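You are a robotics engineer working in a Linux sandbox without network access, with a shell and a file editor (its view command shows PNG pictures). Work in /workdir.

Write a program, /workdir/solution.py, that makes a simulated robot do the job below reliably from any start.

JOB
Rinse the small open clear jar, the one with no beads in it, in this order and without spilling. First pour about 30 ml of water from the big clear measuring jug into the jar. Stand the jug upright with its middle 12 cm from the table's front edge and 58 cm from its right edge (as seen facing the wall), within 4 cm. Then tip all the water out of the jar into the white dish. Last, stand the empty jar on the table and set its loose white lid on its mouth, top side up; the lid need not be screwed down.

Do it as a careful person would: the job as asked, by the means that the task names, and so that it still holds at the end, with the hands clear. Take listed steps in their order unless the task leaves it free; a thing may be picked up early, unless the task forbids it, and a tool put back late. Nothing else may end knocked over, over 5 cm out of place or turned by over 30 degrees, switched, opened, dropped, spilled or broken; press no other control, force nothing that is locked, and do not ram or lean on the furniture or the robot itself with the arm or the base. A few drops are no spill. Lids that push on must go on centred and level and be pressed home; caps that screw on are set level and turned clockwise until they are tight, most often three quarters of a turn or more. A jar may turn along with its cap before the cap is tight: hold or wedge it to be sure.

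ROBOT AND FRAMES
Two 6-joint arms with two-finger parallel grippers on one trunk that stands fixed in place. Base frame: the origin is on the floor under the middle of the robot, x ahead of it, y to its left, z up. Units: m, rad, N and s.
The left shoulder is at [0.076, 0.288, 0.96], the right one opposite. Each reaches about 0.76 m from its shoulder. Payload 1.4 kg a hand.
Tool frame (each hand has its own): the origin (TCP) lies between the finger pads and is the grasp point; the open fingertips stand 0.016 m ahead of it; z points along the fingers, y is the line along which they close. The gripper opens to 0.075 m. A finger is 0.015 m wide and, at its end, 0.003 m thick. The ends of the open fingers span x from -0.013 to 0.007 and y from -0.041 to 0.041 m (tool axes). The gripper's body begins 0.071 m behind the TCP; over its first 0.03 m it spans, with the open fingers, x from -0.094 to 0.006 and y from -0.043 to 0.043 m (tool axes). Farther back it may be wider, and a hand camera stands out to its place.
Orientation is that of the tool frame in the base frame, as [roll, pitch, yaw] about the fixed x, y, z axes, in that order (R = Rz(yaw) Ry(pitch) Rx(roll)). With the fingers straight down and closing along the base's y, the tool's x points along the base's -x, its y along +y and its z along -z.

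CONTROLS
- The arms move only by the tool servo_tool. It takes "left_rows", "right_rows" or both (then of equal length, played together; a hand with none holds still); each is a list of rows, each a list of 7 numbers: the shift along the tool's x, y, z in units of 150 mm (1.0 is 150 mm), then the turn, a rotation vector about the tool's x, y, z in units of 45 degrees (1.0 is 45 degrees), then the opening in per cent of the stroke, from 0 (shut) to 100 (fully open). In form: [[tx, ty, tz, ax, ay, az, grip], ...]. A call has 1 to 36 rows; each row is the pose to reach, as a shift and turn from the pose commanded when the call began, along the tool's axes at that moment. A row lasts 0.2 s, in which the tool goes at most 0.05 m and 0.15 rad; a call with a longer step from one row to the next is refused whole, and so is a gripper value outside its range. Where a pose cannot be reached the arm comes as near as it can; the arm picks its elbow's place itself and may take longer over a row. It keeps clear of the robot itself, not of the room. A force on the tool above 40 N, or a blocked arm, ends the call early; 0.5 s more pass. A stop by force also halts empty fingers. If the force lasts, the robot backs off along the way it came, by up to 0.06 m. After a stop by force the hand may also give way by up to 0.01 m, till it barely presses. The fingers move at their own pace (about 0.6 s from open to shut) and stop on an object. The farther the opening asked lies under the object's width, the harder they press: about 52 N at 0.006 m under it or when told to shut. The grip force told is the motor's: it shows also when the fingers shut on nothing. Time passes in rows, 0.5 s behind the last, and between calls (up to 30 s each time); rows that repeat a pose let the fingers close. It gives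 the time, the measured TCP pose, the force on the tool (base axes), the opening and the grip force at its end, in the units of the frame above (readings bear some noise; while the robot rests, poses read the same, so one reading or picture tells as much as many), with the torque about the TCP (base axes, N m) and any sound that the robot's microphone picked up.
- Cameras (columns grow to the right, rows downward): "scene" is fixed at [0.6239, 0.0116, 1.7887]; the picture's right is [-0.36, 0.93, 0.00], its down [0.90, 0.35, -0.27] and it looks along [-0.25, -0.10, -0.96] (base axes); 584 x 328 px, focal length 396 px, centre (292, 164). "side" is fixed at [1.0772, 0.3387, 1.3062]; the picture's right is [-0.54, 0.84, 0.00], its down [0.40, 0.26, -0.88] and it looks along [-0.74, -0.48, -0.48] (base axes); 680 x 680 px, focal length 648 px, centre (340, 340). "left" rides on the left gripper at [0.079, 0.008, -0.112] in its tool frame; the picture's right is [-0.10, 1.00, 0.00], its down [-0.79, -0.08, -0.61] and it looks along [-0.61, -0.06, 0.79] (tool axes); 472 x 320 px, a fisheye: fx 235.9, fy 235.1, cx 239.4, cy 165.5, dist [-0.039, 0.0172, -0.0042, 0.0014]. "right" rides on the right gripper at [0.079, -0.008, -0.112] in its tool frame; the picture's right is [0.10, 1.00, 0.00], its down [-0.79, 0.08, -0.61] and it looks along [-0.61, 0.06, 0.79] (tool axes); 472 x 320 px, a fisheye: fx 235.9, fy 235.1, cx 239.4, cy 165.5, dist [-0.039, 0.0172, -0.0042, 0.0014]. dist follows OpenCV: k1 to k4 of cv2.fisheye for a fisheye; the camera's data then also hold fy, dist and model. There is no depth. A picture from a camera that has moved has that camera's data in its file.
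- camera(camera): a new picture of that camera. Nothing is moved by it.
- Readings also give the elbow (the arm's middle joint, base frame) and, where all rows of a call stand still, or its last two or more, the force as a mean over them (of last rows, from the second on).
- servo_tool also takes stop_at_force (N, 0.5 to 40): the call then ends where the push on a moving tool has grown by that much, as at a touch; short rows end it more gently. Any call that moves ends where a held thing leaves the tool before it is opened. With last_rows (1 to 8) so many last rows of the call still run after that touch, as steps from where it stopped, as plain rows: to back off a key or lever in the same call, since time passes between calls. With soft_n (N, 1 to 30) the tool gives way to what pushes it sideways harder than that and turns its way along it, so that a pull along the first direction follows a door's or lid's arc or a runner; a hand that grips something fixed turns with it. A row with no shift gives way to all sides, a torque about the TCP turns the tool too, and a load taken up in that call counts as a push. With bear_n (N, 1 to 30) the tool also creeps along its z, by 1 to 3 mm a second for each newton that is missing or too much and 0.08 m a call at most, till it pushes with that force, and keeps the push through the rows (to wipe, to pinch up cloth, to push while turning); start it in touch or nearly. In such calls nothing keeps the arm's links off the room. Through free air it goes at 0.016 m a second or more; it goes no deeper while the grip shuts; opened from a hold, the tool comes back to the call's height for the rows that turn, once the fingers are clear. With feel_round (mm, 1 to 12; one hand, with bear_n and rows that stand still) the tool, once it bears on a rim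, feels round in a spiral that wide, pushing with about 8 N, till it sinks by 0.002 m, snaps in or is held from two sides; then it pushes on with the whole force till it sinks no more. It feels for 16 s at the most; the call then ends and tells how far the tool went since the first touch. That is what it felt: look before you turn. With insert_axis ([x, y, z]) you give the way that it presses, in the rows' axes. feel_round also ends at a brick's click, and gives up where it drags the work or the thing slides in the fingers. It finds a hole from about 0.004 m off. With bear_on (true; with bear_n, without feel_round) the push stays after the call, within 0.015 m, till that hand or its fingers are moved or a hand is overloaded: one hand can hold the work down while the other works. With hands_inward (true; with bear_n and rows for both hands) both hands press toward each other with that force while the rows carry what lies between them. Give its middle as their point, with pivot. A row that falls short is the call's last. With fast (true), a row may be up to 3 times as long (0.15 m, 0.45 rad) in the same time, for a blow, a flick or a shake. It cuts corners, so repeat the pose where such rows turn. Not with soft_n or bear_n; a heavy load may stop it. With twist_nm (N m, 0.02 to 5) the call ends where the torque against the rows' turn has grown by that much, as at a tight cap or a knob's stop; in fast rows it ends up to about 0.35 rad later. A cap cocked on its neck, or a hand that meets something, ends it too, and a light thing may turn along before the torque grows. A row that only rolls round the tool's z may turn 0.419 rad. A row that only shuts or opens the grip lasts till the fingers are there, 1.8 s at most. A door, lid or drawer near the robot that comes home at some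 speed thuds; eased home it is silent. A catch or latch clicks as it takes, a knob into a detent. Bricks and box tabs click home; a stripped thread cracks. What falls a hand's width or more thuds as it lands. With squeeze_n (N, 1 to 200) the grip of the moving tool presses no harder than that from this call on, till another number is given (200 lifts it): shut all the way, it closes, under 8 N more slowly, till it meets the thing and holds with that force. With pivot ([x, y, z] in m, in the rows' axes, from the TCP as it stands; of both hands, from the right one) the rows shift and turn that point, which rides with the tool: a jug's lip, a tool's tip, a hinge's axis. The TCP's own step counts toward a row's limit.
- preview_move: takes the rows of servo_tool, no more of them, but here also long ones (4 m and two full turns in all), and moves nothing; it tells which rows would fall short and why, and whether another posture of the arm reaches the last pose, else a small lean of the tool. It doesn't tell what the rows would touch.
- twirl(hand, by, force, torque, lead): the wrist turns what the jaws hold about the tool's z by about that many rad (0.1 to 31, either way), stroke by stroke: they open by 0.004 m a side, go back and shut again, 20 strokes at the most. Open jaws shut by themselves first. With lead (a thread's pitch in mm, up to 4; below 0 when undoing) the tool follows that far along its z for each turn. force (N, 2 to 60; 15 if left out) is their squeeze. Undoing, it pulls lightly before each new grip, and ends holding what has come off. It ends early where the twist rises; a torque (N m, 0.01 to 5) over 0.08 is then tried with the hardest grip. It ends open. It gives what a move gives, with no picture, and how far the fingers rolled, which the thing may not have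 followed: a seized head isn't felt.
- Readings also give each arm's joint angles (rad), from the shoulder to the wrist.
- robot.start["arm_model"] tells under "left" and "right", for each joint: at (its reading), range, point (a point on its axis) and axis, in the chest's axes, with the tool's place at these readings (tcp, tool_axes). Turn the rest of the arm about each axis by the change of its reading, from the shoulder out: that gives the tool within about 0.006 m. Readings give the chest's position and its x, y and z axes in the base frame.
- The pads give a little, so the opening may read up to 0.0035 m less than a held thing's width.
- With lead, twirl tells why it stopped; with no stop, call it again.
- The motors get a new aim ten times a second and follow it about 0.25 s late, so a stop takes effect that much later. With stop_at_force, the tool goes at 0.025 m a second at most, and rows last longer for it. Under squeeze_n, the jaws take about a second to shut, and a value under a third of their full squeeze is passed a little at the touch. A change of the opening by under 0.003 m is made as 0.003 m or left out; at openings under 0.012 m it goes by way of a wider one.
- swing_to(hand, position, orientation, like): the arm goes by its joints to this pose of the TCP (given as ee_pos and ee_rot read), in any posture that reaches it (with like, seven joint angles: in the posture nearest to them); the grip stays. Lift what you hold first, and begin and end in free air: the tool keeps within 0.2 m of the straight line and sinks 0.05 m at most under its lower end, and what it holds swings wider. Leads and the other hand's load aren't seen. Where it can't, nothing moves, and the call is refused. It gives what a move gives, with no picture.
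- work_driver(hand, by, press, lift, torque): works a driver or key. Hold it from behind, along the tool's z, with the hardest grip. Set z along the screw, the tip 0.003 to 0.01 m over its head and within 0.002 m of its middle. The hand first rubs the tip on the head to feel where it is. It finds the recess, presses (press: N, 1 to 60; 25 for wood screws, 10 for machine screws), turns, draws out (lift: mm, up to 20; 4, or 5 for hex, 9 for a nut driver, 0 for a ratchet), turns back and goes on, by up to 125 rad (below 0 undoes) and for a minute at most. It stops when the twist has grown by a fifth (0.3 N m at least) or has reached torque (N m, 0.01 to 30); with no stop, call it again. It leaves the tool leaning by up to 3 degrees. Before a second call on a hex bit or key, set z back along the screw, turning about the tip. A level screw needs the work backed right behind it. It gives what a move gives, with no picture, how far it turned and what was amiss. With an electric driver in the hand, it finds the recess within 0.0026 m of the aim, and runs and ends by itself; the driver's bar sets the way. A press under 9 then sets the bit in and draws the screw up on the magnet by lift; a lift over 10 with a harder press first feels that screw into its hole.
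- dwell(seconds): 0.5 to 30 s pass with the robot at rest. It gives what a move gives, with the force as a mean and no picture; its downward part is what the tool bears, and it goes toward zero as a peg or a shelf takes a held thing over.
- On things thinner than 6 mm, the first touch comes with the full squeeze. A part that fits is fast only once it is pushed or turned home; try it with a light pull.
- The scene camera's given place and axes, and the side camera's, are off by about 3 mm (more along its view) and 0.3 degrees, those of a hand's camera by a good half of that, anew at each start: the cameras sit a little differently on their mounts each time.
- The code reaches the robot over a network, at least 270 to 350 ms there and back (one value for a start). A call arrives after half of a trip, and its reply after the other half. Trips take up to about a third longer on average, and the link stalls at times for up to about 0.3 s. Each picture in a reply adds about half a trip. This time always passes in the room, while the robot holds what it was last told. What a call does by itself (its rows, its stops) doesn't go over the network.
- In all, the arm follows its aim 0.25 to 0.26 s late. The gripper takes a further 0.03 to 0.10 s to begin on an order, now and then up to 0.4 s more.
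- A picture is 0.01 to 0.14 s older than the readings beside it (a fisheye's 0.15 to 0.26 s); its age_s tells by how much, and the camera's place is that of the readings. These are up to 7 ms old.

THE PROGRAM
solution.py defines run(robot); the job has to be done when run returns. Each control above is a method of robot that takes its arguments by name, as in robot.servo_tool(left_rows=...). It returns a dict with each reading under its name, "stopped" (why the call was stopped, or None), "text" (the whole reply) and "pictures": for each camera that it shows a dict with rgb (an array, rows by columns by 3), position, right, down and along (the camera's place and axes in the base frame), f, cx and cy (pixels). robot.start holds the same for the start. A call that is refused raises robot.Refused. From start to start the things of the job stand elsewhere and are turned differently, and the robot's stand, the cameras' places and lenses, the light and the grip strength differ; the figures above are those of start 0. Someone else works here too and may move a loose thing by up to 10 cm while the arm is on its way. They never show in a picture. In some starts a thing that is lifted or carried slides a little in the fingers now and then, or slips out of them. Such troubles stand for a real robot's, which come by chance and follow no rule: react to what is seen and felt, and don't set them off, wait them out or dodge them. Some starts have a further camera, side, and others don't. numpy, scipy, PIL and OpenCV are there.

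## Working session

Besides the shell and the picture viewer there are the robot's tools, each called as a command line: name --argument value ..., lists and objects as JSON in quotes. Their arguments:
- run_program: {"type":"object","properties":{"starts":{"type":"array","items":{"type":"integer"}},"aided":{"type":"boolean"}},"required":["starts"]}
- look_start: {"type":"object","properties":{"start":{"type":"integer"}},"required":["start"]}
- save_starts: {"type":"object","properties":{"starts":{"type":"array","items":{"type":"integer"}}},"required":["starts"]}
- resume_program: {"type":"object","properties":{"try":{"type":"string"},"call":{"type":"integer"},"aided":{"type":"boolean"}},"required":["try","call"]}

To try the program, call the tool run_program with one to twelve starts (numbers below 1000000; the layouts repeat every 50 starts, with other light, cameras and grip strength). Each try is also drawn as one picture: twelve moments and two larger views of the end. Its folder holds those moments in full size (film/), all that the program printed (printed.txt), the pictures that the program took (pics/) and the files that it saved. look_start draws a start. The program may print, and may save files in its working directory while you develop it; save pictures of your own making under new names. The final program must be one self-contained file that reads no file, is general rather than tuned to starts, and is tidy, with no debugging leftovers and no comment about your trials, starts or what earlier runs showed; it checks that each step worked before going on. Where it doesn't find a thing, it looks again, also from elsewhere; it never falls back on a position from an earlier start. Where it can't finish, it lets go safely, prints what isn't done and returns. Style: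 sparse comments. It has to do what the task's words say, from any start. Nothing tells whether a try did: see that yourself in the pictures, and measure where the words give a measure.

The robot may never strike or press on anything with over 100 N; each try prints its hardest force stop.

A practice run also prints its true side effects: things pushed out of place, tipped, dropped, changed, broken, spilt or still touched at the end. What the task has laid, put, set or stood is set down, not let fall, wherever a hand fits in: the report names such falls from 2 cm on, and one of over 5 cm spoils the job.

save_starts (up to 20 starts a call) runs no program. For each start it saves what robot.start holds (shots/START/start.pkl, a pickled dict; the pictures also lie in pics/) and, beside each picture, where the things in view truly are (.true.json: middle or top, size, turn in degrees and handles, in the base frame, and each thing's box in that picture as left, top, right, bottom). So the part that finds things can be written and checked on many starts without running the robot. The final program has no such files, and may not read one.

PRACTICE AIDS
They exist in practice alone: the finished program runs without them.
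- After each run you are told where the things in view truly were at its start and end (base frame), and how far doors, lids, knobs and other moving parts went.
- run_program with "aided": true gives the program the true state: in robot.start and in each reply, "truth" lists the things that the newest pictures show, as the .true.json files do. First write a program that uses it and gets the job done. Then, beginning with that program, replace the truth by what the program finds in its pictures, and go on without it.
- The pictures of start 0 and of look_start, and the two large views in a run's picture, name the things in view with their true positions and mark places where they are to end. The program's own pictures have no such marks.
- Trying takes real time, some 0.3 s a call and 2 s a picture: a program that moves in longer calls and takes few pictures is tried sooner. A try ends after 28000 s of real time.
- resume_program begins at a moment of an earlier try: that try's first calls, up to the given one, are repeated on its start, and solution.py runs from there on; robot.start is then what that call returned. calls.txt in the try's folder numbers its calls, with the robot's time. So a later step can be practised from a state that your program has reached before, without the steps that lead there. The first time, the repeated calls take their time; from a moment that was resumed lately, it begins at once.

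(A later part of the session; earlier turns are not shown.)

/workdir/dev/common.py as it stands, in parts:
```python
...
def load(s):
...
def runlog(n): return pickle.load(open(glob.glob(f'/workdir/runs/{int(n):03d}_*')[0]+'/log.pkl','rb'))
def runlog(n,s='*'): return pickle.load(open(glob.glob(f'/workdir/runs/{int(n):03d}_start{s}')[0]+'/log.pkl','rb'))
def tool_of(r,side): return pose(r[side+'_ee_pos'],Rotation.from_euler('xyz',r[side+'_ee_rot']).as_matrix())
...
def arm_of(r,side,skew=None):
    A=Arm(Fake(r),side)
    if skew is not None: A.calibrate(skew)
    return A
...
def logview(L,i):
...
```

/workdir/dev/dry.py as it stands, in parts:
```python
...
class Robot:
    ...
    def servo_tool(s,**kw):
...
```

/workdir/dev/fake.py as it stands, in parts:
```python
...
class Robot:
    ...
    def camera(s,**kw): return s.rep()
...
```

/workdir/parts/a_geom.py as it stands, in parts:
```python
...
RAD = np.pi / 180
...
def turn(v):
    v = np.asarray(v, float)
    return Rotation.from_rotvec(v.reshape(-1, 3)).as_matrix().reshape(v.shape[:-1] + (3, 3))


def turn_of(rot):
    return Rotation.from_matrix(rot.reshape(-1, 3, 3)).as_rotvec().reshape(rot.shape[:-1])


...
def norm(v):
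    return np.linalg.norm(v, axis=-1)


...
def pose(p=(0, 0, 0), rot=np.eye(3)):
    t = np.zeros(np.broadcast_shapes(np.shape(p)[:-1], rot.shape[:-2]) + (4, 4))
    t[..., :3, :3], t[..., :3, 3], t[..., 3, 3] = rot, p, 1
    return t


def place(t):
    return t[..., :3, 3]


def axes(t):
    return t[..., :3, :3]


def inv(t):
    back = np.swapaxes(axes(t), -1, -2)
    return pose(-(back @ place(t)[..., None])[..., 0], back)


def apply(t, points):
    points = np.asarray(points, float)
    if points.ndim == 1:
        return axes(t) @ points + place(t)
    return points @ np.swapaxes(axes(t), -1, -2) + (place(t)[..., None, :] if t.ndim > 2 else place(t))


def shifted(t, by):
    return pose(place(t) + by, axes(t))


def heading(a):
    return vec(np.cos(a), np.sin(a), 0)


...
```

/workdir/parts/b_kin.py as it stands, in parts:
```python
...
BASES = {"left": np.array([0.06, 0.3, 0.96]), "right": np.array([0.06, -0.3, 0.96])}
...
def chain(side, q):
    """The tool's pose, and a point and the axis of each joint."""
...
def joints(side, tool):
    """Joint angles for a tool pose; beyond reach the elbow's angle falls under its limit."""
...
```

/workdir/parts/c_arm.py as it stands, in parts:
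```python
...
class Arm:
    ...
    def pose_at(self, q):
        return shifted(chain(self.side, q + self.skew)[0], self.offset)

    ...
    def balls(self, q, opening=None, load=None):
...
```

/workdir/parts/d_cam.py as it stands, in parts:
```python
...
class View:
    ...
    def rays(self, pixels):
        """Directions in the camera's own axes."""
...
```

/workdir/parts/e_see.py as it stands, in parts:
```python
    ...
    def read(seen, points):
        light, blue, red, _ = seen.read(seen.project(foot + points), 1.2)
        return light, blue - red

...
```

View /workdir/dev/m.png

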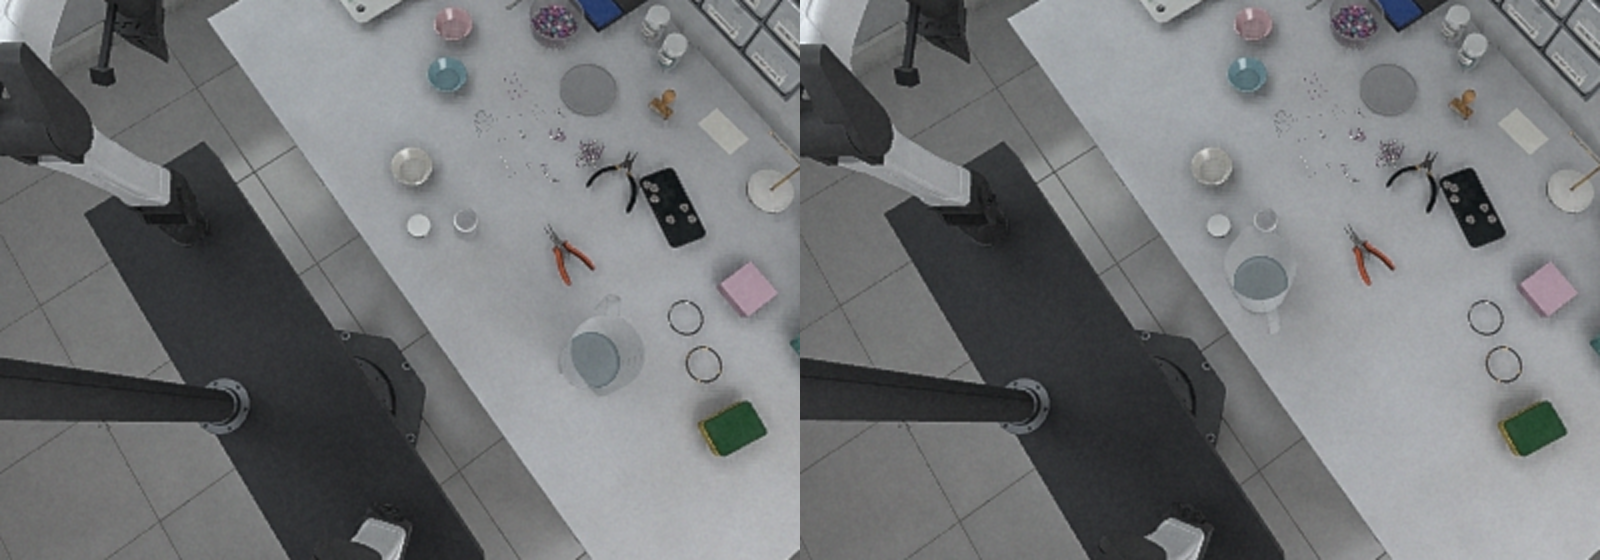

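```bash
cd /workdir; export OMP_NUM_THREADS=1; cat > /tmp/t.py <<'E'
exec(open('dev/common.py').read())
out=[]
for d in sorted(glob.glob('runs/04[0-2]_*')):
    if not os.path.exists(d+'/log.pkl'): continue
    L=pickle.load(open(d+'/log.pkl','rb'))
    if len(L)<20: continue
    C=tool_of(L[0][2],'right')
    for i,(n,kw,r,nt) in enumerate(L):
        if n=='swing_to' and kw['hand']=='right': C=pose(kw['position'],Rotation.from_euler('xyz',kw['orientation']).as_matrix())
        if n=='servo_tool' and 'right_rows' in kw:
            w=kw['right_rows'][-1]; C=C@pose(np.array(w[:3])*0.15,turn(np.array(w[3:6])*np.pi/4))
            a=nt['arms']['right'] if 'arms' in nt else None
            if a and a['holds']=='jug':
                M=tool_of(r,'right') if not r['stopped'] else chain('right',a['goal'])[0]
                qc=joints('right',C); qm=joints('right',M)
                out.append((norm(place(C)-place(M))*1e3,norm(turn_of(axes(inv(C)@M)))/RAD,d[5:],i,nt['where'],len(kw['right_rows']),bool(r['stopped']),((qc-qm)/RAD).round(1),(qm/RAD).round()))
out.sort(key=lambda o:-o[0])
for o in out[:14]: print('%.1f %.1f'%o[:2],*o[2:])
print()
for o in out:
    if o[6]: print('%.1f %.1f'%o[:2],*o[2:])
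E
python3 /tmp/t.py; grep -n "blocked" runs/*/calls.txt runs/*/printed.txt | cut -c1-160 | head -20
```

```text
55.0 10.0 041_start124 56 fill/lift 5 False [ 0.1 -2.6 -1.  -6.4 -0.1  0.2] [  2.  27. 143. -69.  -2.   1.]
54.5 10.0 041_start124 55 fill/lift 8 False [ 0.1 -2.  -1.6 -6.4 -0.2  0.2] [  2.  32. 143. -74.  -2.   1.]
53.5 10.0 040_start106 56 fill/lift 8 False [ 0.  -1.6 -1.7 -6.7  0.5  0.1] [ 15.  33. 138. -74.   6.   3.]
53.2 9.4 040_start106 57 fill/lift 5 False [ 0.1 -2.4 -1.1 -5.8  0.2  0.1] [ 14.  28. 138. -70.   6.   3.]
52.3 9.4 042_start175 92 fill/pour 13 False [-0.3 -2.  -2.1 -5.3  0.6  0.2] [ 26.  -4. 151. -30.   0.   4.]
51.9 10.0 041_start114 41 fill/lift 5 False [-0.  -2.6 -1.3 -6.1 -0.6  0. ] [ 24.  25. 144. -70. -31.  -6.]
51.5 9.7 041_start124 57 fill/pour 18 False [ 0.2 -1.7 -1.7 -6.2 -0.1 -0.2] [ 28.  -4. 150. -30.  -3.   0.]
51.4 9.2 042_start175 93 fill/pour 2 False [-0.4 -1.8 -2.1 -5.3  0.7  0.2] [ 26.  -4. 151. -30.   0.   4.]
51.1 9.7 041_start124 58 fill/pour 2 False [ 0.1 -1.6 -1.6 -6.5 -0.1 -0.2] [ 28.  -4. 150. -30.  -3.   0.]
51.0 9.8 042_start135 56 fill/lift 5 False [ 0.1 -2.  -1.  -6.9  0.2 -0. ] [  2.  25. 147. -70.  10.   2.]
50.8 9.6 042_start135 55 fill/lift 8 False [ 0.  -1.7 -1.6 -6.3  0.2 -0. ] [  2.  31. 147. -75.  10.   2.]
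50.7 9.4 040_start110 59 fill/pour 19 False [ 0.3 -1.7 -1.6 -6.1 -0.2 -0.2] [ 38.  -2. 146. -35.  -5.  -2.]
50.7 9.9 041_start115 31 fill/pour 27 False [ 0.  -2.1 -1.8 -5.9  0.9  0.2] [  6.   1. 158. -52.  25.  11.]
49.5 9.6 040_start110 60 fill/pour 2 False [ 0.2 -1.6 -1.3 -6.7 -0.1 -0.2] [ 38.  -2. 146. -34.  -5.  -2.]

34.6 6.7 042_start134 156 fill/pour 20 True [ 0.6 -0.5 -1.3 -4.9 -0.2 -0. ] [ 45. -15. 161. -42.  -5.   2.]
runs/028_start10/printed.txt:2:While pouring 30 ml into the jar: the right arm stopped: stopped in row 29 (right hand): the arm was blocked; the commanded pose 
runs/029_start10/printed.txt:1:start 248.1 [0.3493, -0.0478, 0.9154] [-3.142, 1.234, -2.518] [0.771, -0.063, 0.0, 2.71, -0.737, 1.71, 0.049] stopped in row 29 (
runs/034_start34/printed.txt:1:While pouring 30 ml into the jar: the right arm stopped: stopped in row 29 (right hand): the arm was blocked; the commanded pose 
runs/039_start110/printed.txt:1:While pouring 30 ml into the jar: the right arm stopped: stopped in row 26 (right hand): the arm was blocked; the commanded pose
runs/042_start134/printed.txt:4:While pouring 30 ml into the jar: the right arm stopped: stopped in row 20 (right hand): the arm was blocked; the commanded pose
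```

```bash
cd /workdir; cat parts/f_plan.py parts/g_grip.py | sed -n 1,230p; for d in 028_start10 034_start34 039_start110; do grep -n -B1 -A1 "blocked" runs/$d/calls.txt | cut -c1-250; done; tail -n +150 runs/042_start134/calls.txt | head -9 | cut -c1-200
```

```text
# ---------------------------------------------------------------- planning

# Upright cylinders (thing, shift along its x, radius, height) that stand for the things.
POSTS = {"jug": ("jug", 0.0, 0.059, 0.146), "spout": ("jug", 0.055, 0.018, 0.146),
         "handle": ("jug", -0.083, 0.019, 0.141), "jar": ("jar", 0.0, 0.024, 0.058),
         "lid": ("lid", 0.0, 0.023, 0.012), "dish": ("dish", 0.0, 0.041, 0.024)}
WHOLE_JUG = ("jug", "spout", "handle")
CELL, WORK_DEPTH, WORK_WIDTH = 0.004, 0.42, 1.0
CLUTTER_HEIGHT, CRUISE_Z = 0.025, TABLE_Z + 0.14
MOUNT_FRONT, MOUNT_TOP, BASE_RADIUS, BETWEEN_ARMS = 0.18, 0.885, 0.08, 0.012


def eased(t):
    t = np.clip(t, 0, 1)
    return t * t * (3 - 2 * t)


def to_balls(points, centres, radii):
    centres, radii = centres.reshape(-1, 3), np.resize(radii, centres.size // 3)
    squares = (points ** 2).sum(-1)[..., None] - 2 * points @ centres.T + (centres ** 2).sum(-1)
    return (np.sqrt(squares.clip(0)) - radii).min(-1)


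class Table:
    """The table's edges, its clutter, and the poses of the job's things that stand on it."""

    def __init__(self):
        self.things, self.front, self.right = {}, 0.0, 0.0
        self.to_clutter = np.ones((2, 2), np.float32)

    def spots(self, step):
        depth, along = combinations(np.arange(0.015, WORK_DEPTH, step), np.arange(0, WORK_WIDTH, step))
        return vec(self.front + depth, along - WORK_WIDTH / 2, TABLE_Z)

    def posts(self, skip=()):
        return np.array([[*apply(self.things[thing], X * along)[:2], radius, TABLE_Z + height]
                         for name, (thing, along, radius, height) in POSTS.items()
                         if name not in skip and thing in self.things] + [[9, 9, 0, 0]])

    def map_clutter(self, view):
        cells = vec(*np.meshgrid(self.front + np.arange(150) * CELL, self.right + np.arange(360) * CELL), TABLE_Z)
        light, blue, red, clear = view.read(view.project(cells), 0.8)
        levels = np.uint8(np.dstack([50 * light - 30, 128 + 150 * blue, 128 + 150 * red]).clip(0, 255))
        odd = (cv2.absdiff(levels, cv2.medianBlur(levels, 41)).max(-1) > 11) & (cells[..., 0] > self.front + 0.03)
        eye = place(view.at)
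        for x, y, radius, top in self.posts()[:-1]:
            for z in np.linspace(TABLE_Z, top, 4):
                grow = (eye[2] - TABLE_Z) / (eye[2] - z)
                odd[norm(cells - eye - (vec(x, y, z) - eye) * grow) < radius * grow + 0.015] = False
        self.to_clutter = CELL * cv2.distanceTransform(np.uint8(~odd & (clear > 0.5)), cv2.DIST_L2, 5)

    def bare(self, points):
        return sample(self.to_clutter, (points[..., :2] - [self.front, self.right]) / CELL)

    def room(self, points, skip=()):
        """Free radius on the table round these points."""
        posts = self.posts(skip)
        things = (norm(points[..., None, :2] - posts[:, :2]) - posts[:, 2]).min(-1)
        return np.min([things, self.bare(points), points[..., 0] - self.front], 0)


class Planner:
    """Rates poses and paths: an ease of 1 is roomy, one under 0 hits something or is out of reach."""

    def __init__(self, arms, table):
        self.arms, self.table = arms, table

    def gap(self, arm, centres, radii, skip):
        posts = self.table.posts(skip)
        aside = norm(centres[..., None, :2] - posts[:, :2]) - posts[:, 2]
        above = centres[..., 2:] - posts[:, 3]
        things = (np.hypot(aside.clip(0), above.clip(0)) + np.maximum(aside, above).clip(None, 0)).min(-1)
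        height = centres[..., 2] - TABLE_Z
        clutter = np.maximum(height - CLUTTER_HEIGHT, self.table.bare(centres)) + 0.022
        mount = np.maximum(centres[..., 0] - MOUNT_FRONT, centres[..., 2] - MOUNT_TOP)
        gaps = [things, height + 0.014, clutter, mount, norm(centres - BASES[arm.side]) - BASE_RADIUS]
        for other in self.arms:
            if other is not arm and other.side not in skip:
                gaps.append(to_balls(centres, *other.balls(other.q)) - BETWEEN_ARMS)
        return (np.min(gaps, 0) - radii).min(-1)

    def ease(self, arm, tools, skip=(), opening=None, load=None):
        q = arm.solve(tools)
        ease = (margin(q) / 0.25).clip(None, 1)
        near = ease > -0.5
        if near.any():
            ease[near] = np.minimum(ease[near], self.gap(arm, *arm.balls(q[near], opening, load), skip) / 0.02)
        return ease

    def viewpoint(self, arm, target, distance, sight, azimuth, elevation, taken=None):
        """A pose clear of the balls `taken` from which the hand's camera sees the target along `sight`."""
        yaw, lean, farther = combinations(np.arange(-180, 180, 8) * RAD, np.arange(-16, 57, 8) * RAD, (0, 0.03, 0.07))
        rot = aim(yaw, lean)
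        rays = rot @ unit(np.array(sight))
        tools = pose(target - (distance + farther[:, None]) * rays - rot @ CAMERA_AT, rot)
        wanted = heading(azimuth) * np.cos(elevation) - UP * np.sin(elevation)
        ease = self.ease(arm, tools, opening=0)
        if taken:
            centres, radii = arm.balls(arm.solve(tools), 0)
            ease = np.minimum(ease, ((to_balls(centres, *taken) - radii).min(-1) - BETWEEN_ARMS) / 0.02)
        return tools[np.argmax(2 * ease.clip(None, 0.7) - norm(rays - wanted) - 4 * farther)]

    def route(self, arm, goal, skip):
        """Loads are carried low and over the table, so that a slip does little harm; an empty hand travels high."""
        start, t = arm.target, np.linspace(0, 1, 32)
        share = eased((t - 0.12) / 0.76)
        middle = arm.load[:, :3].mean(0) if arm.holds else np.zeros(3)
        direct = arm.pose_at(arm.goal + share[:, None] * (arm.solve(goal) - arm.goal)) @ pose(middle)
        if arm.holds:
            direct = between(start @ pose(middle), goal @ pose(middle), share)
            either_way = pose(place(direct), about(UP, np.outer([0, 2, -2], np.pi * share)) @ axes(direct))
            direct = either_way[np.argmin(np.abs(arm.solve(either_way @ pose(-middle))[..., 5]).max(1).clip(2))]
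        aside = heading(bearing(place(direct[-1]) - place(direct[0])) + np.pi / 2)
        humps = np.sin(np.outer([1, 2], np.pi * share))
        lifts = np.stack([eased(t / 0.25) * (1 - share), eased((1 - t) / 0.25) * share])
        stays_low = arm.holds or apart(start, goal) < 0.05
        cruise = 0 if stays_low else (CRUISE_Z - np.array([start[2, 3], goal[2, 3]])).clip(0)

        def paths(x):
            shift = (x[:, :2] @ humps)[..., None] * aside + ((cruise + x[:, 2:4].clip(0)) @ lifts)[..., None] * UP
            return pose(place(direct) + shift, about(UP, x[:, 4:] * humps[0]) @ axes(direct))

        def ease(x):
            ease = self.ease(arm, paths(x) @ pose(-middle), skip, max(arm.width, arm.opening))
            return ease - np.minimum(0, ease[:, :1]) * (t < 0.3)

        def rate(x):
            points, eases = place(paths(x)), ease(x)
            risk = 10 * points[..., 2] + 20 * (self.table.front + 0.04 - points[..., 0]).clip(0) if arm.holds else 0
            length = norm(np.diff(points, axis=1)).sum(1)
            cost = ((1 - eases) ** 2 + risk).mean(1) + 0.6 * length + 0.1 * np.abs(x[:, 4])
            return 0.4 * eases.min(1) + 5 * (eases.min(1) - 0.2).clip(None, 0) - cost

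        best = np.zeros(5)
        if ease(best[None]).min() < 0.8:
            best, _ = maximise(rate, best, [0.07, 0.03, 0.04, 0.04, 0.35], 7, 54)
        return arm.solve(paths(best[None])[0] @ pose(-middle)), ease(best[None]).min()

    def go(self, arm, goal, skip=()):
        path, ease = self.route(arm, goal, skip)
        if ease < -1e-6:
            raise Trouble("no free way for the %s arm" % arm.side)
        arm.run(path, 0.09 if arm.holds else 0.18)


# ------------------------------------------------------- grips and motions

class Grip:
    """Ways to hold a thing: `poses` of the tool in its frame, each reached from `up` above and `back` behind."""

    def __init__(self, thing, poses, up, back, opening, squeeze, widths, touches):
        self.thing, self.poses, self.up, self.back = thing, poses, up, back
        self.opening, self.squeeze, self.widths, self.touches = opening, squeeze, widths, touches

    def before(self, tools):
        return shifted(tools, UP * self.up - self.back * heading(bearing(tools[..., :3, 2])))

    def ease(self, planner, arm, tools, skip=()):
        both = np.stack([tools, self.before(tools)])
        return planner.ease(arm, both, self.touches + skip, self.opening, LOADS[None]).min(0)


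def rim_poses():
    """The fingers must meet the wall squarely, or the jug turns; where they touch it depends on their lean."""
    side, way, lean = combinations(np.array([-138, -90, 90, 138]) * RAD, (1, -1), np.array([15, 30, 45]) * RAD)
    on_wall = pose(vec(0.0555, way * (0.022 * lean - 0.012), 0.119), about(Y, 3 * RAD) @ aim(way * 90 * RAD, lean))
    return pose(rot=about(UP, side)) @ on_wall


def round_poses(height, leans, reach):
    rot = aim(*combinations(np.arange(-180, 180, 10) * RAD, np.array(leans) * RAD))
    return pose(UP * height - rot @ np.array(reach), rot)


BY_HANDLE = Grip("jug", pose([-0.077, 0, 0.098], aim(0, np.array([79 * RAD]))),
                 up=0.014, back=0.043, opening=0.06, squeeze=200, widths=(0.014, 0.026), touches=("handle",))
BY_RIM = Grip("jug", rim_poses(),
              up=0.06, back=0.0, opening=0.045, squeeze=200, widths=(0.002, 0.014), touches=WHOLE_JUG)
JAR_TO_TIP = Grip("jar", round_poses(0.03, [50], [0, 0, 0]),
                  up=0.06, back=0.03, opening=STROKE, squeeze=20, widths=(0.039, 0.048), touches=("jar",))
JAR_TO_MOVE = Grip("jar", round_poses(0.03, [20, 35, 50], [0, 0, 0]),
                   up=0.06, back=0.03, opening=STROKE, squeeze=20, widths=(0.039, 0.048), touches=("jar",))
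BY_SKIRT = Grip("lid", round_poses(0.003, [20], [0.003, 0, 0.016]),
                up=0.065, back=0.0, opening=0.07, squeeze=15, widths=(0.04, 0.048), touches=("lid",))
JAR_AND_LID = Grip("jar", round_poses(0.032, [20, 32], [0, 0, 0.016]),
                   up=0.08, back=0.0, opening=0.07, squeeze=8, widths=(0.04, 0.05), touches=("jar",))

JUG_WEIGHT, CARRY_HEIGHT = 6.2, 0.017
JUG_TOE, FIRST_TILT = np.array([0.0505, 0.0, 0.0]), 15 * RAD


def pouring(jar, way, tilt, onset):
    """Poses of the jug: its toe stays low over the table, and from the onset on it tilts about its lip."""
    def rise(angle):
        return (about(Y, angle) @ (JUG_LIP - JUG_TOE))[..., 2]

    share = np.minimum(np.asarray(tilt) / onset, 1)
    toe = CARRY_HEIGHT + (0.069 - rise(onset) - CARRY_HEIGHT) * eased(share)
    lip = jar + heading(way) * (0.001 - 0.036 * (1 - share))[..., None] + UP * (toe + rise(share * onset))[..., None]
    rot = about(UP, way) @ about(Y, tilt)
    return pose(lip - rot @ JUG_LIP, rot)


def tipping(dish, azimuth, spin, drift, rise, tilt):
    """Poses of the jar with its lip over the dish; the lip draws back as the water begins to shoot forward."""
    way = azimuth + drift * (tilt - 90 * RAD)
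    rot = about(UP, way) @ about(Y, tilt)
    height = 0.038 + np.maximum(0.04 / np.tan(np.minimum(tilt, 90 * RAD)), rise * eased((tilt - 75 * RAD) / (45 * RAD)))
    ahead = 0.002 - 0.012 * eased((tilt - 50 * RAD) / (30 * RAD))
    return pose(dish + height[..., None] * UP + ahead[..., None] * heading(way) - rot @ JAR_LIP, rot @ about(UP, spin))


def hooking(side):
    """Poses of the lid over the jar's mouth; its edge on one side goes down first."""
    along, height = np.array([[-0.005, -0.005, 0.003, 0.002], [0.004, -0.003, -0.003, -0.005]])
    tilt = np.array([20, 20, 20, 0]) * RAD
    return pose(vec(side * (along - LID_RADIUS), 0, height), about(Y, -side * tilt)) @ pose(side * LID_RADIUS * X)
150 332.9 s servo_tool
151 333.2 s camera
152 334.7 s servo_tool
153 337.1 s dwell
154 337.4 s camera
155 342.4 s servo_tool
156 347.8 s servo_tool
157 348.9 s swing_to
158 355.1 s servo_tool
```

```bash
cd /workdir; export OMP_NUM_THREADS=1; cat > /tmp/t.py <<'E'
exec(open('dev/common.py').read())
for d in sorted(glob.glob('runs/02[8-9]_*')+glob.glob('runs/03*')+glob.glob('runs/04*')):
    if not os.path.exists(d+'/log.pkl'): continue
    L=pickle.load(open(d+'/log.pkl','rb'))
    if len(L)<20: continue
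    for i,(n,kw,r,nt) in enumerate(L[:-1]):
        if n=='servo_tool' and 'right_rows' in kw and nt['where'].endswith('fill/pour') and 'pour' not in L[i+1][3]['where'] and 'arms' in nt:
            a=nt['arms']['right']; q=a['goal']; A=arm_of(r,'right',a['skew']); c,rad=A.balls(q,0.02)
            if r['stopped'] or q[0]>38*RAD or q[2]>157*RAD: print(d[5:],len(kw['right_rows']),(r['stopped'] or '')[:18],(q/RAD).round(),'base gap %.0f'%(1e3*(norm(c-BASES['right'])-rad).min()),'elbow',np.round(r['right_elbow'],2),'F',r['right_force'],r['right_ft_torque'])
print(BASES)
E
python3 /tmp/t.py; sed -n 1,62p parts/b_kin.py
```

```text
028_start10 29 stopped in row 29  [ 45.  -4. 156. -46.  -8.  -3.] base gap 136 elbow [ 0.06 -0.3   1.22] F [-3.0, -1.0, 1.1] [0.06, 0.03, -0.03]
028_start10 24  [ 45.  -6. 156. -40.  -8.  -3.] base gap 136 elbow [ 0.07 -0.29  1.22] F [-0.2, -0.4, -0.7] [-0.18, 0.25, 0.01]
028_start6 27  [ 43.  -1. 152. -42.  -4.   1.] base gap 149 elbow [ 0.07 -0.29  1.22] F [1.9, -0.8, -2.2] [-0.13, 0.22, 0.03]
028_start7 28  [ 44.  -6. 153. -34.  -6.   2.] base gap 145 elbow [ 0.06 -0.3   1.22] F [2.6, 1.6, -0.4] [-0.17, 0.29, 0.01]
030_start13 27  [ 41.  -7. 152. -29.  -5.  -1.] base gap 151 elbow [ 0.05 -0.31  1.22] F [-0.2, -2.4, -2.5] [-0.13, 0.18, 0.01]
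030_start17 28  [ 46.  -8. 156. -35.  -5.  -1.] base gap 137 elbow [ 0.05 -0.31  1.22] F [0.1, -0.3, -0.3] [-0.2, 0.22, -0.02]
031_start10 28  [ 45.  -7. 152. -35.  -8.  -3.] base gap 150 elbow [ 0.05 -0.31  1.22] F [-0.1, -0.7, -0.2] [-0.2, 0.18, 0.0]
031_start17 28  [ 46.  -8. 155. -35.  -5.  -0.] base gap 138 elbow [ 0.05 -0.31  1.22] F [-0.7, -0.2, -1.2] [-0.16, 0.23, -0.02]
031_start22 30  [ 31.  -2. 159. -49.   2.   3.] base gap 128 elbow [ 0.07 -0.29  1.22] F [0.2, 0.8, 0.7] [-0.18, 0.22, -0.01]
034_start28 28  [ 46.  -8. 155. -36.  -6.  -0.] base gap 138 elbow [ 0.05 -0.31  1.22] F [0.5, -1.3, 0.5] [-0.19, 0.24, -0.01]
038_start78 27  [ 48.  -6. 150. -31.  -7.  -1.] base gap 156 elbow [ 0.05 -0.3   1.22] F [1.0, -0.3, -1.2] [-0.2, 0.25, 0.02]
040_start106 28  [ 40.  -6. 151. -33.  -5.   0.] base gap 152 elbow [ 0.06 -0.3   1.22] F [1.7, 0.2, -1.5] [-0.16, 0.21, 0.03]
040_start110 27  [ 40.  -3. 149. -39.  -6.  -2.] base gap 160 elbow [ 0.07 -0.29  1.22] F [1.6, 0.1, -2.0] [-0.1, 0.26, 0.0]
041_start113 19  [ 40.  -7. 153. -31.  -3.   0.] base gap 145 elbow [ 0.05 -0.31  1.22] F [0.1, 0.7, -1.2] [-0.18, 0.25, -0.02]
041_start117 35  [ 45.  -4. 150. -32.  -6.  -1.] base gap 155 elbow [ 0.06 -0.3   1.22] F [-0.2, 0.1, -1.5] [-0.2, 0.3, -0.01]
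041_start122 21  [ 30.  -6. 158. -42.   1.   2.] base gap 129 elbow [ 0.06 -0.3   1.22] F [0.4, -0.2, -0.7] [-0.18, 0.23, 0.01]
042_start128 19  [ 47.  -9. 154. -33.  -6.  -0.] base gap 142 elbow [ 0.04 -0.32  1.22] F [0.4, 0.2, -0.1] [-0.23, 0.19, -0.01]
042_start130 19  [ 41.  -5. 149. -30.   2.  -1.] base gap 159 elbow [ 0.06 -0.3   1.22] F [-1.2, 0.9, -0.7] [-0.19, 0.22, -0.04]
{'left': array([0.06, 0.3 , 0.96]), 'right': array([ 0.06, -0.3 ,  0.96])}
# -------------------------------------------------------------- kinematics

DOWN = np.diag([-1.0, 1.0, -1.0])
BASES = {"left": np.array([0.06, 0.3, 0.96]), "right": np.array([0.06, -0.3, 0.96])}
SHOULDER_OUT, UPPER_ARM, FOREARM, WRIST = 0.02, 0.264, np.array([0.245, 0.0, 0.06]), 0.074
WRIST_TO_TCP = np.array([0.044, 0.0, 0.1663])
CAMERA_AT = np.array([0.079, 0.0, -0.112])
LOW = np.array([-2.5, -1.536, 0.5, -1.536, -1.536, -2.059])
HIGH = np.array([2.5, 2.059, 3.054, 1.536, 1.536, 2.059])
STROKE = 0.075

# Balls (x, y, z, radius) that cover a finger and the rest of the hand.
FINGER_BALLS = np.array([[-0.003, 0.001, 0.009, 0.009], [-0.003, 0.004, -0.02, 0.01], [-0.033, 0.004, -0.02, 0.01],
                         [-0.005, 0.01, -0.055, 0.013], [-0.042, 0.01, -0.055, 0.013], [-0.075, 0.01, -0.06, 0.013]])
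HAND_BALLS = np.array([[x, y, -0.09, 0.022] for x in (-0.074, -0.014) for y in (-0.03, 0.03)]
                      + [[-0.044, 0, -0.135, 0.033], [-0.044, 0, -0.175, 0.036],
                         [0.04, 0, -0.125, 0.01], [0.086, 0, -0.12, 0.016]])


def aim(yaw, lean):
    """Fingers down, leaning by `lean` toward `yaw`, with the camera behind them."""
    return about(UP, yaw) @ about(Y, -np.asarray(lean)) @ DOWN


def hand_axes(q):
    link = about(UP, q[..., 0]) @ about(Y, q[..., 1:4].sum(-1) - np.pi)
    return link @ about(X, q[..., 4]) @ about(UP, q[..., 5]) @ DOWN


def chain(side, q):
    """The tool's pose, and a point and the axis of each joint."""
    plane = about(UP, q[..., 0])
    shoulder = BASES[side] + plane @ X * SHOULDER_OUT
    elbow = shoulder + plane @ about(Y, q[..., 1]) @ UP * UPPER_ARM
    pitch = elbow + plane @ about(Y, q[..., 1] + q[..., 2] - np.pi / 2) @ FOREARM
    link = plane @ about(Y, q[..., 1:4].sum(-1) - np.pi)
    wrist, rot = pitch - link @ UP * WRIST, hand_axes(q)
    points = np.stack([0 * wrist + BASES[side], shoulder, elbow, pitch, wrist, wrist], -2)
    pins = np.stack([plane @ UP, plane @ Y, plane @ Y, plane @ Y, link @ X, -rot @ UP], -2)
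    return pose(wrist + rot @ WRIST_TO_TCP, rot), points, pins


def joints(side, tool):
    """Joint angles for a tool pose; beyond reach the elbow's angle falls under its limit."""
    w = apply(tool, -WRIST_TO_TCP) - BASES[side]
    m = about(UP, -bearing(w)) @ axes(tool) @ DOWN
    pitch = np.arctan2(m[..., 0, 2], m[..., 2, 2])
    u = norm(w[..., :2]) + WRIST * np.sin(pitch) - SHOULDER_OUT
    v = w[..., 2] + WRIST * np.cos(pitch)
    fore = norm(FOREARM)
    cos = (u * u + v * v - UPPER_ARM ** 2 - fore ** 2) / (2 * UPPER_ARM * fore)
    bend = np.where(cos < 1, np.arccos(np.clip(cos, -1, 1)), 1 - cos)
    lift = np.arctan2(u, v) - np.arctan2(fore * np.sin(bend), UPPER_ARM + fore * np.cos(bend))
    elbow = bend + np.arctan2(FOREARM[2], FOREARM[0])
    return vec(bearing(w), lift, elbow, pitch + np.pi - lift - elbow,
               -np.arcsin(np.clip(m[..., 1, 2], -1, 1)), np.arctan2(m[..., 1, 0], m[..., 1, 1]))


def margin(q):
    return np.minimum(q - LOW, HIGH - q).min(-1)
```

```bash
cd /workdir; cp solution.py /tmp/sol_hooks.py; cat > /tmp/t.py <<'E'
exec(open('dev/common.py').read())
L=runlog(42,134); rows=L[156][1]['right_rows']
print(list(L[0][2]['pictures']))
open('solution.py','w').write('''
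import numpy as np
from scipy.spatial.transform import Rotation as R
ROWS=%r
def P(w):
    T=np.eye(4); T[:3,3]=np.array(w[:3])*0.15; T[:3,:3]=R.from_rotvec(np.array(w[3:6])*np.pi/4).as_matrix(); return T
def row(T): return list(T[:3,3]/0.15)+list(R.from_matrix(T[:3,:3]).as_rotvec()/(np.pi/4))+[0]
def run(robot):
    print(robot.preview_move(right_rows=ROWS)['text'][-300:])
    C=np.eye(4)
    for a,b in ((0,10),(10,14),(14,16),(16,18),(18,20)):
        r=robot.servo_tool(right_rows=[row(np.linalg.inv(C)@P(w)) for w in ROWS[a:b]]); C=P(ROWS[b-1])
        print(b,r['clock'],r['stopped'],np.degrees(r['right_joint angles']).round(1),r['right_force'],r['right_ft_torque'],r['right_ee_pos'])
        if r['stopped']: break
    for c in ('scene','left','right'): robot.camera(camera=c)
'''%rows)
E
python3 /tmp/t.py
```

```text
['scene', 'right', 'left', 'side']
```

resume_program --try "042_start134" --call 155 --aided true

```text
start 134: the program ran to its end; ended at 352 s after 8 calls; force stops 0; side effects: jug is still touched; picture: runs/043_start134/film.png
truly, at the start (base frame, m): water jug middle [0.513, -0.283, 0.832], turned 42.0 degrees; spare bead jar middle [0.472, 0.046, 0.789], turned 179.0 degrees; work table top [0.7, 0.0, 0.76], turned -90.0 degrees; sorting dish middle [0.457, 0.205, 0.772], turned -25.0 degrees; jar lid middle [0.4, 0.1, 0.766], turned -90.0 degrees; sponge middle [0.63, -0.53, 0.776]
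truly, at the end (base frame, m): water jug middle [0.359, -0.046, 0.85], turned -140.0 degrees; spare bead jar middle [0.472, 0.046, 0.789], turned 179.0 degrees; work table top [0.7, 0.0, 0.76], turned -90.0 degrees; sorting dish middle [0.457, 0.205, 0.772], turned -25.0 degrees; jar lid middle [0.4, 0.1, 0.766], turned -90.0 degrees; ear hook middle [0.643, 0.155, 0.761], turned -35.0 degrees; bead link middle [0.672, 0.063, 0.763], turned 66.0 degrees; round-nose pliers handle middle [0.582, -0.105, 0.766], turned to -0.0 degrees (shut 0.0, open 15.0); round-nose pliers middle [0.607, -0.102, 0.766], turned -90.0 degrees; sorting dish middle [0.63, 0.33, 0.772], turned -90.0 degrees; bead link middle [0.728, 0.109, 0.763], turned 145.0 degrees; bead link middle [0.731, 0.095, 0.763], turned 101.0 degrees; bead link middle [0.736, 0.086, 0.763], turned 51.0 degrees; faceted bead middle [0.716, 0.234, 0.762], turned 24.0 degrees; faceted bead middle [0.728, 0.214, 0.762], turned 87.0 degrees; bead link middle [0.743, 0.095, 0.764], turned 117.0 degrees
truly, parts that move: round-nose pliers handle turns from 0 (shut) to 15 (open) degrees: -0 at the start, -0 to -0 on the way, -0 at the end; bead drop turns from -125 (shut) to 125 (open) degrees: -101.1 at the start, -101.1 to -101.1 on the way, -101.1 at the end; flat-nose pliers handle turns from 0 (shut) to 24 (open) degrees: -0 at the start, -0 to -0 on the way, -0 at the end; bead drop turns from -125 (shut) to 125 (open) degrees: 101 at the start, 101 to 101 on the way, 101 at the end; bead drop turns from -125 (shut) to 133 (open) degrees: 125.6 at the start, 125.6 to 125.6 on the way, 125.6 at the end; bead drop turns from -125 (shut) to 125 (open) degrees: -101.1 at the start, -101.1 to -101.1 on the way,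 -101.1 at the end; cleaner lid turns from 0 (shut) to 100 (open) degrees: -0 at the start, -0 to -0 on the way, -0 at the end
every row is in reach
10 345.6 None [ 44.8 -15.2   0.  145.6 -14.7  95.2  -1.2] [1.2, 2.0, -1.9] [-0.2, 0.18, -0.08] [0.3356, -0.0485, 0.9581]
14 347.3 None [ 45.2 -16.6   0.  154.7 -29.3  95.6  -1.7] [2.9, 4.4, -2.5] [-0.29, 0.15, -0.06] [0.3299, -0.053, 0.952]
16 348.6 None [ 45.3 -16.    0.  157.5 -35.1  95.7  -1.8] [-0.1, 0.8, 0.8] [-0.25, 0.16, 0.0] [0.3283, -0.0537, 0.9494]
18 350.3 stopped in row 2 (right hand): the arm was blocked; the commanded pose is now the measured one [ 45.5 -14.9   0.  160.4 -35.1  95.6  -1.5] [-1.2, 0.9, 0.3] [-0.08, 0.21, -0.05] [0.3173, -0.0632, 0.9223]
```

```bash
cd /workdir; ls runs/043_start134 runs/043_start134/film runs/043_start134/pics | head -50; python3 - <<'E'
import cv2,glob,numpy as np
f=sorted(glob.glob('/workdir/runs/043_start134/film/*.png')); print([cv2.imread(x).shape for x in f[:2]+f[-2:]])
E
```

```text
runs/043_start134:
calls.txt
film
film.png
pics
printed.txt
solution.py

runs/043_start134/film:
00_0s.png
01_20s.png
02_38s.png
03_71s.png
04_92s.png
05_121s.png
06_142s.png
07_178s.png
08_217s.png
09_280s.png
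10_327s.png
11_352s.png

runs/043_start134/pics:
195_scene.json
195_scene.png
196_left.json
196_left.png
197_right.json
197_right.png
[(400, 640, 3), (400, 640, 3), (400, 640, 3), (400, 640, 3)]
```

View /workdir/runs/043_start134/film.png

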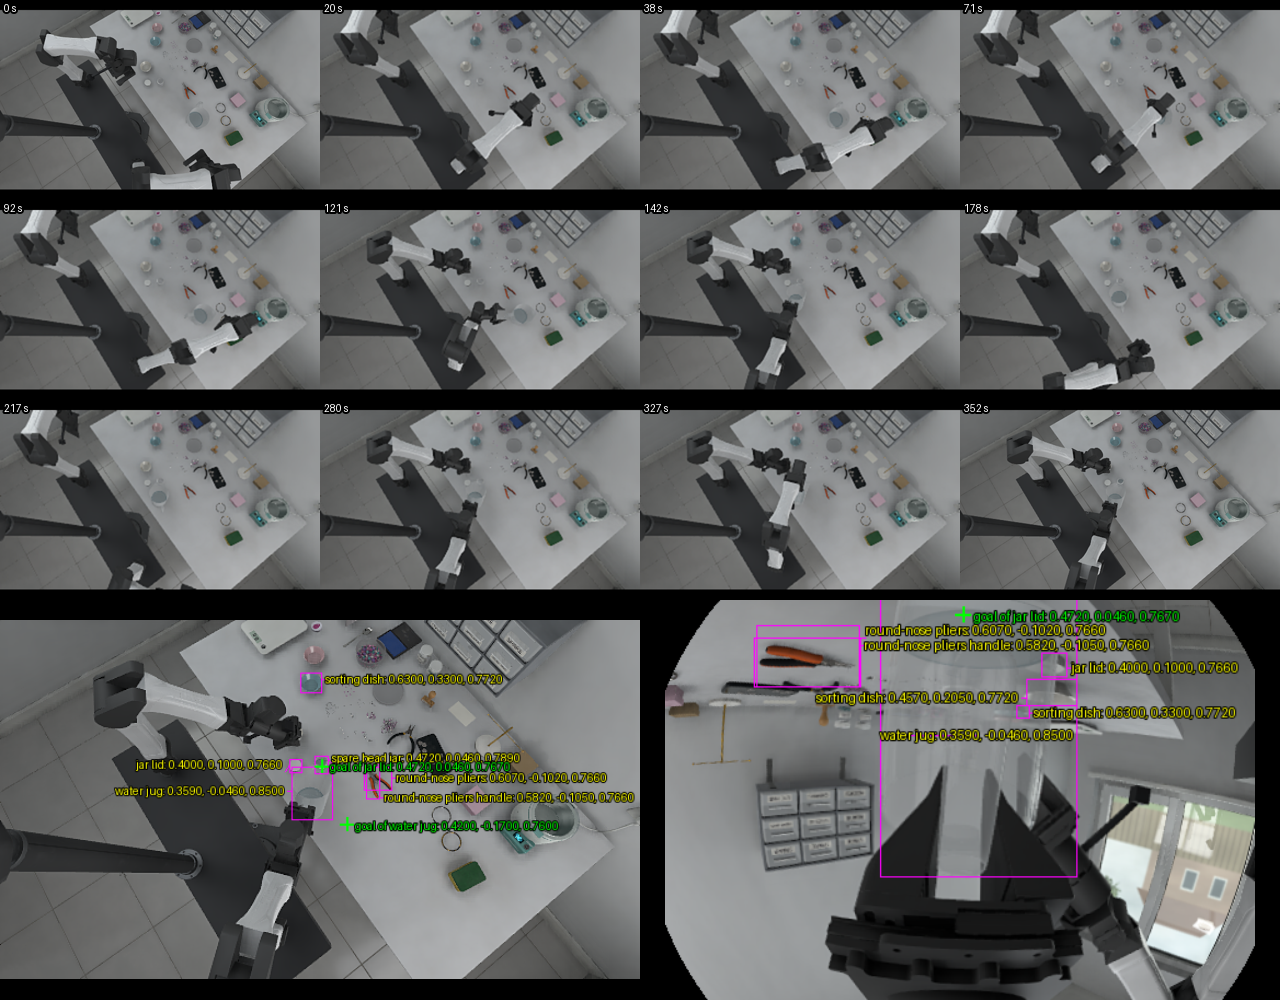

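```bash
cd /workdir; export OMP_NUM_THREADS=1; cat > /tmp/t.py <<'E'
exec(open('dev/common.py').read())
out=[]
for d in sorted(glob.glob('runs/02[8-9]_*')+glob.glob('runs/03*')+glob.glob('runs/04*')):
    if not os.path.exists(d+'/log.pkl'): continue
    L=pickle.load(open(d+'/log.pkl','rb'))
    if len(L)<20: continue
    for i,(n,kw,r,nt) in enumerate(L[:-1]):
        if n=='servo_tool' and 'right_rows' in kw and 'arms' in nt and nt['arms']['right']['holds']=='jug':
            a=nt['arms']['right']; q=a['goal']; A=arm_of(r,'right',a['skew']); T=A.pose_at(q)
            c=apply(T,np.array([0.086,0,-0.12])); back=apply(T,np.array([-0.044, 0, -0.175]))
            if c[0]<0.26 and len(kw['right_rows'])>4: out.append((c[0],d[5:],i,nt['where'][-10:],(r['stopped'] or '')[:18],c.round(3),(q/RAD).round()[:4],(a['skew'][3]/RAD).round(1)))
for o in sorted(out,key=lambda o:o[0])[:22]: print(*o[1:])
L=runlog(42,134); v=logview(L,64); v.at=shifted(v.at,-L[64][3]['shift'])
for z in (0.86,0.885,0.91):
    px=np.array([[205,143],[480,545],[87,214]])/2+[60,20]; d=v.rays(px)@axes(v.at).T; print(z,place(v.at)+d*((z-v.at[2,3])/d[:,2:]))
E
python3 /tmp/t.py
```

```text
034_start30 57 fill/pour  [ 0.216 -0.137  0.845] [ 47.  -1. 160. -41.] 0.3
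042_start134 93 fill/pour  [ 0.218 -0.17   0.882] [ 45. -19. 159. -31.] 6.3
042_start134 48 fill/pour  [ 0.219 -0.173  0.881] [ 44. -19. 160. -31.] 6.3
034_start34 63 fill/pour  [ 0.22  -0.169  0.886] [ 45. -19. 158. -30.] 6.3
030_start17 130 fill/pour  [ 0.221 -0.149  0.879] [ 46.  -8. 156. -35.] 1.1
031_start17 126 fill/pour  [ 0.221 -0.149  0.88 ] [ 46.  -8. 155. -35.] 1.0
031_start17 73 fill/pour  [ 0.222 -0.126  0.846] [ 51.   3. 156. -42.] 1.0
034_start28 58 fill/pour  [ 0.223 -0.152  0.879] [ 45.  -8. 154. -33.] 2.3
034_start28 114 fill/pour  [ 0.224 -0.148  0.877] [ 46.  -8. 155. -36.] 2.3
042_start128 119 fill/pour  [ 0.224 -0.146  0.886] [ 47.  -9. 154. -33.] 2.4
042_start128 58 fill/pour  [ 0.224 -0.156  0.885] [ 45. -10. 154. -30.] 2.4
030_start17 73 fill/pour  [ 0.224 -0.141  0.847] [ 48.   1. 159. -48.] 1.1
031_start17 74 fill/pour  [ 0.225 -0.155  0.881] [ 44.  -7. 154. -31.] 1.0
042_start130 57 fill/pour  [ 0.226 -0.149  0.848] [ 43.  -2. 162. -47.] 0.2
030_start17 74 fill/pour  [ 0.227 -0.155  0.88 ] [ 44.  -7. 154. -32.] 1.1
038_start78 164 fill/pour  [ 0.23  -0.132  0.889] [ 48.  -6. 150. -31.] 2.4
031_start17 78 fill/pour  [ 0.231 -0.14   0.952] [ 45.  -3. 129.   7.] 1.0
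034_start28 62 fill/pour  [ 0.232 -0.136  0.952] [ 46.  -3. 128.   6.] 2.3
042_start134 156 fill/pour stopped in row 20  [ 0.232 -0.16   0.876] [ 45. -15. 161. -42.] 6.3
038_start70 48 fill/pour  [ 0.233 -0.17   0.882] [ 37. -10. 155. -30.] 0.7
028_start7 114 fill/pour  [ 0.233 -0.152  0.878] [ 44.  -6. 153. -34.] 2.3
030_start17 78 fill/pour  [ 0.233 -0.138  0.954] [ 45.  -2. 127.   8.] 1.1
0.86 [[ 0.1626  0.4271  0.86  ]
 [ 0.1677 -0.4097  0.86  ]
 [-0.0734  0.4289  0.86  ]]
0.885 [[ 0.1651  0.409   0.885 ]
 [ 0.17   -0.4054  0.885 ]
 [-0.0647  0.4107  0.885 ]]
0.91 [[ 0.1675  0.3908  0.91  ]
 [ 0.1722 -0.4011  0.91  ]
 [-0.0559  0.3925  0.91  ]]
```

```bash
cd /workdir; export OMP_NUM_THREADS=1; cat > /tmp/t.py <<'E'
exec(open('dev/common.py').read())
def show(d,pick):
    L=pickle.load(open(d+'/log.pkl','rb')); C=tool_of(L[0][2],'right')
    for i,(n,kw,r,nt) in enumerate(L[:-1]):
        if n=='swing_to' and kw['hand']=='right': C=pose(kw['position'],Rotation.from_euler('xyz',kw['orientation']).as_matrix())
        if n=='servo_tool' and 'right_rows' in kw:
            P=np.array([C@pose(np.array(w[:3])*0.15,turn(np.array(w[3:6])*np.pi/4)) for w in kw['right_rows']]); C=P[-1]
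            if nt['where'].endswith('fill/pour') and (r['stopped'] or (pick and 'pour' not in L[i+1][3]['where'])):
                print(d[5:],i,r['stopped'] and r['stopped'][:18]); s=np.diff(place(P),axis=0)*1e3
                print('  dz',s[-11:,2].round(1),'\n  dr',(s[-11:,:2]@heading(joints('right',C)[0])[:2]).round(1),'\n  q2',(joints('right',P)[-11:,1]/RAD).round(1))
for d in ('028_start10','034_start34','042_start134'): show('runs/'+d,0)
for d in ('031_start10','042_start128','040_start110','041_start122'): show('runs/'+d,1)
E
python3 /tmp/t.py
```

```text
028_start10 126 stopped in row 29 
  dz [-0.8 -1.4 -1.2 -8.6 -1.5 -1.5 -1.7 -1.2 -0.8 -0.5 -0.2] 
  dr [-3.2 -2.4 -2.7 -1.7 -2.  -1.8 -1.  -1.1 -1.  -0.7 -0.3] 
  q2 [-7.2 -7.8 -8.2 -7.1 -6.9 -6.6 -5.9 -5.4 -5.  -4.7 -4.7]
034_start34 121 stopped in row 29 
  dz [ 0.1 -0.5 -0.4 -0.9 -0.8 -7.1 -1.1 -0.8 -0.5 -0.3 -0.1] 
  dr [-3.5 -2.8 -3.  -2.2 -2.3 -1.5 -1.3 -1.3 -1.1 -0.8 -0.3] 
  q2 [-15.6 -16.3 -16.9 -17.1 -17.1 -15.9 -15.5 -15.1 -14.8 -14.6 -14.5]
042_start134 156 stopped in row 20 
  dz [-0.2 -0.4 -0.3 -1.  -0.7 -7.1 -1.1 -0.8 -0.5 -0.3 -0.1] 
  dr [-2.5 -2.3 -2.6 -1.8 -2.1 -1.4 -1.2 -1.3 -1.1 -0.8 -0.3] 
  q2 [-16.7 -17.4 -18.  -18.1 -18.3 -17.2 -16.8 -16.4 -16.2 -16.  -16. ]
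031_start10 112 None
  dz [-0.3 -0.5 -0.7 -0.9 -1.1 -0.9 -8.  -0.9 -0.6 -0.3 -0.1] 
  dr [-2.9 -2.7 -2.5 -2.2 -1.9 -1.9 -0.8 -1.1 -1.  -0.7 -0.2] 
  q2 [-6.6 -7.7 -8.5 -9.  -9.2 -9.4 -8.2 -8.  -7.9 -7.8 -7.8]
042_start128 119 None
  dz [-0.5 -1.  -0.9 -1.2 -1.2 -1.  -7.9 -1.1 -0.7 -0.4 -0.1] 
  dr [-2.3 -1.6 -2.  -1.5 -1.5 -1.6 -0.7 -0.9 -0.8 -0.6 -0.2] 
  q2 [ -9.5 -10.3 -11.  -11.4 -11.7 -11.9 -10.6 -10.4 -10.3 -10.2 -10.2]
040_start110 127 None
  dz [ 0.2  0.2 -0.4 -0.4 -0.9 -0.6 -8.3 -0.8 -0.5 -0.3 -0.1] 
  dr [-3.  -3.2 -2.5 -2.6 -1.9 -2.2 -0.7 -1.2 -1.1 -0.7 -0.3] 
  q2 [-2.9 -4.  -4.7 -5.1 -5.3 -5.4 -4.1 -3.8 -3.6 -3.5 -3.4]
041_start122 120 None
  dz [-1.3 -1.1 -1.3 -8.1 -1.2 -1.6 -1.5 -1.1 -0.7 -0.4 -0.1] 
  dr [-1.  -1.4 -1.2 -1.  -1.3 -0.6 -0.4 -0.6 -0.6 -0.5 -0.2] 
  q2 [ -9.5  -9.9 -10.   -8.8  -8.6  -8.   -7.3  -6.7  -6.3  -6.   -5.9]
```

```bash
cd /workdir; python3 - <<'E'
s=open('solution.py').read(); s=s[:s.index('def run')]+'''
def run(robot):
    q=robot.start['right_ee_rot']; up=R.from_euler('xyz',q).as_matrix().T@[0,0,1]
    base=[P(w) for w in ROWS]; C=np.eye(4)
    def sh(T,v): T=T.copy(); T[:3,3]+=v; return T
    t=np.linspace(0,1,21)[1:]; e=t*t*(3-2*t)
    variants={'rise15':[sh(T,up*0.015*k) for T,k in zip(base,e)],
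      'noflip':[sh(T,up*0.0065*(i>=14)) for i,T in enumerate(base)],
      'down8':[sh(T,-up*0.008*k) for T,k in zip(base,e)],
      'fast':base[1::2],'orig':base}
    for n,V in variants.items():
        r=robot.servo_tool(right_rows=[row(np.linalg.inv(C)@T) for T in V]); C=V[-1]
        print(n,r['stopped'] and r['stopped'][:20],r['right_force'],r['right_ee_pos'])
        if r['stopped']: break
        r=robot.servo_tool(right_rows=[row(np.linalg.inv(C)@T) for T in V[::-1]+[np.eye(4)]]); C=np.eye(4)
        if r['stopped']: print('on way up'); break
'''
open('solution.py','w').write(s)
E
```

```text
(no output)
```

resume_program --try "042_start134" --call 155

```text
start 134: the program ran to its end; ended at 388 s after 10 calls; force stops 0; side effects: jug tipped; jug is still touched; picture: runs/044_start134/film.png
truly, at the start (base frame, m): water jug middle [0.513, -0.283, 0.832], turned 42.0 degrees; spare bead jar middle [0.472, 0.046, 0.789], turned 179.0 degrees; work table top [0.7, 0.0, 0.76], turned -90.0 degrees; sorting dish middle [0.457, 0.205, 0.772], turned -25.0 degrees; jar lid middle [0.4, 0.1, 0.766], turned -90.0 degrees; sponge middle [0.63, -0.53, 0.776]
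truly, at the end (base frame, m): water jug middle [0.366, -0.043, 0.879], turned -140.0 degrees; spare bead jar middle [0.472, 0.046, 0.789], turned 179.0 degrees; work table top [0.7, 0.0, 0.76], turned -90.0 degrees; sorting dish middle [0.457, 0.205, 0.772], turned -25.0 degrees; jar lid middle [0.4, 0.1, 0.766], turned -90.0 degrees; ear hook middle [0.643, 0.155, 0.761], turned -35.0 degrees; bead link middle [0.672, 0.063, 0.763], turned 66.0 degrees; round-nose pliers handle middle [0.582, -0.105, 0.766], turned to -0.0 degrees (shut 0.0, open 15.0); round-nose pliers middle [0.607, -0.102, 0.766], turned -90.0 degrees; sorting dish middle [0.63, 0.33, 0.772], turned -90.0 degrees; bead link middle [0.728, 0.109, 0.763], turned 145.0 degrees; bead link middle [0.731, 0.095, 0.763], turned 101.0 degrees; bead link middle [0.736, 0.086, 0.763], turned 51.0 degrees; faceted bead middle [0.716, 0.234, 0.762], turned 24.0 degrees; faceted bead middle [0.728, 0.214, 0.762], turned 87.0 degrees; bead link middle [0.743, 0.095, 0.764], turned 117.0 degrees
truly, parts that move: round-nose pliers handle turns from 0 (shut) to 15 (open) degrees: -0 at the start, -0 to -0 on the way, -0 at the end
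rise15 None [-0.2, -0.3, 1.7] [0.325, -0.0562, 0.9606]
noflip None [-0.6, 1.2, 0.3] [0.326, -0.0563, 0.953]
down8 None [2.7, 3.4, -2.5] [0.3264, -0.056, 0.9376]
fast None [0.5, -0.5, 1.7] [0.3261, -0.0554, 0.9464]
orig None [-0.2, 1.8, -1.3] [0.3271, -0.0551, 0.9474]
```

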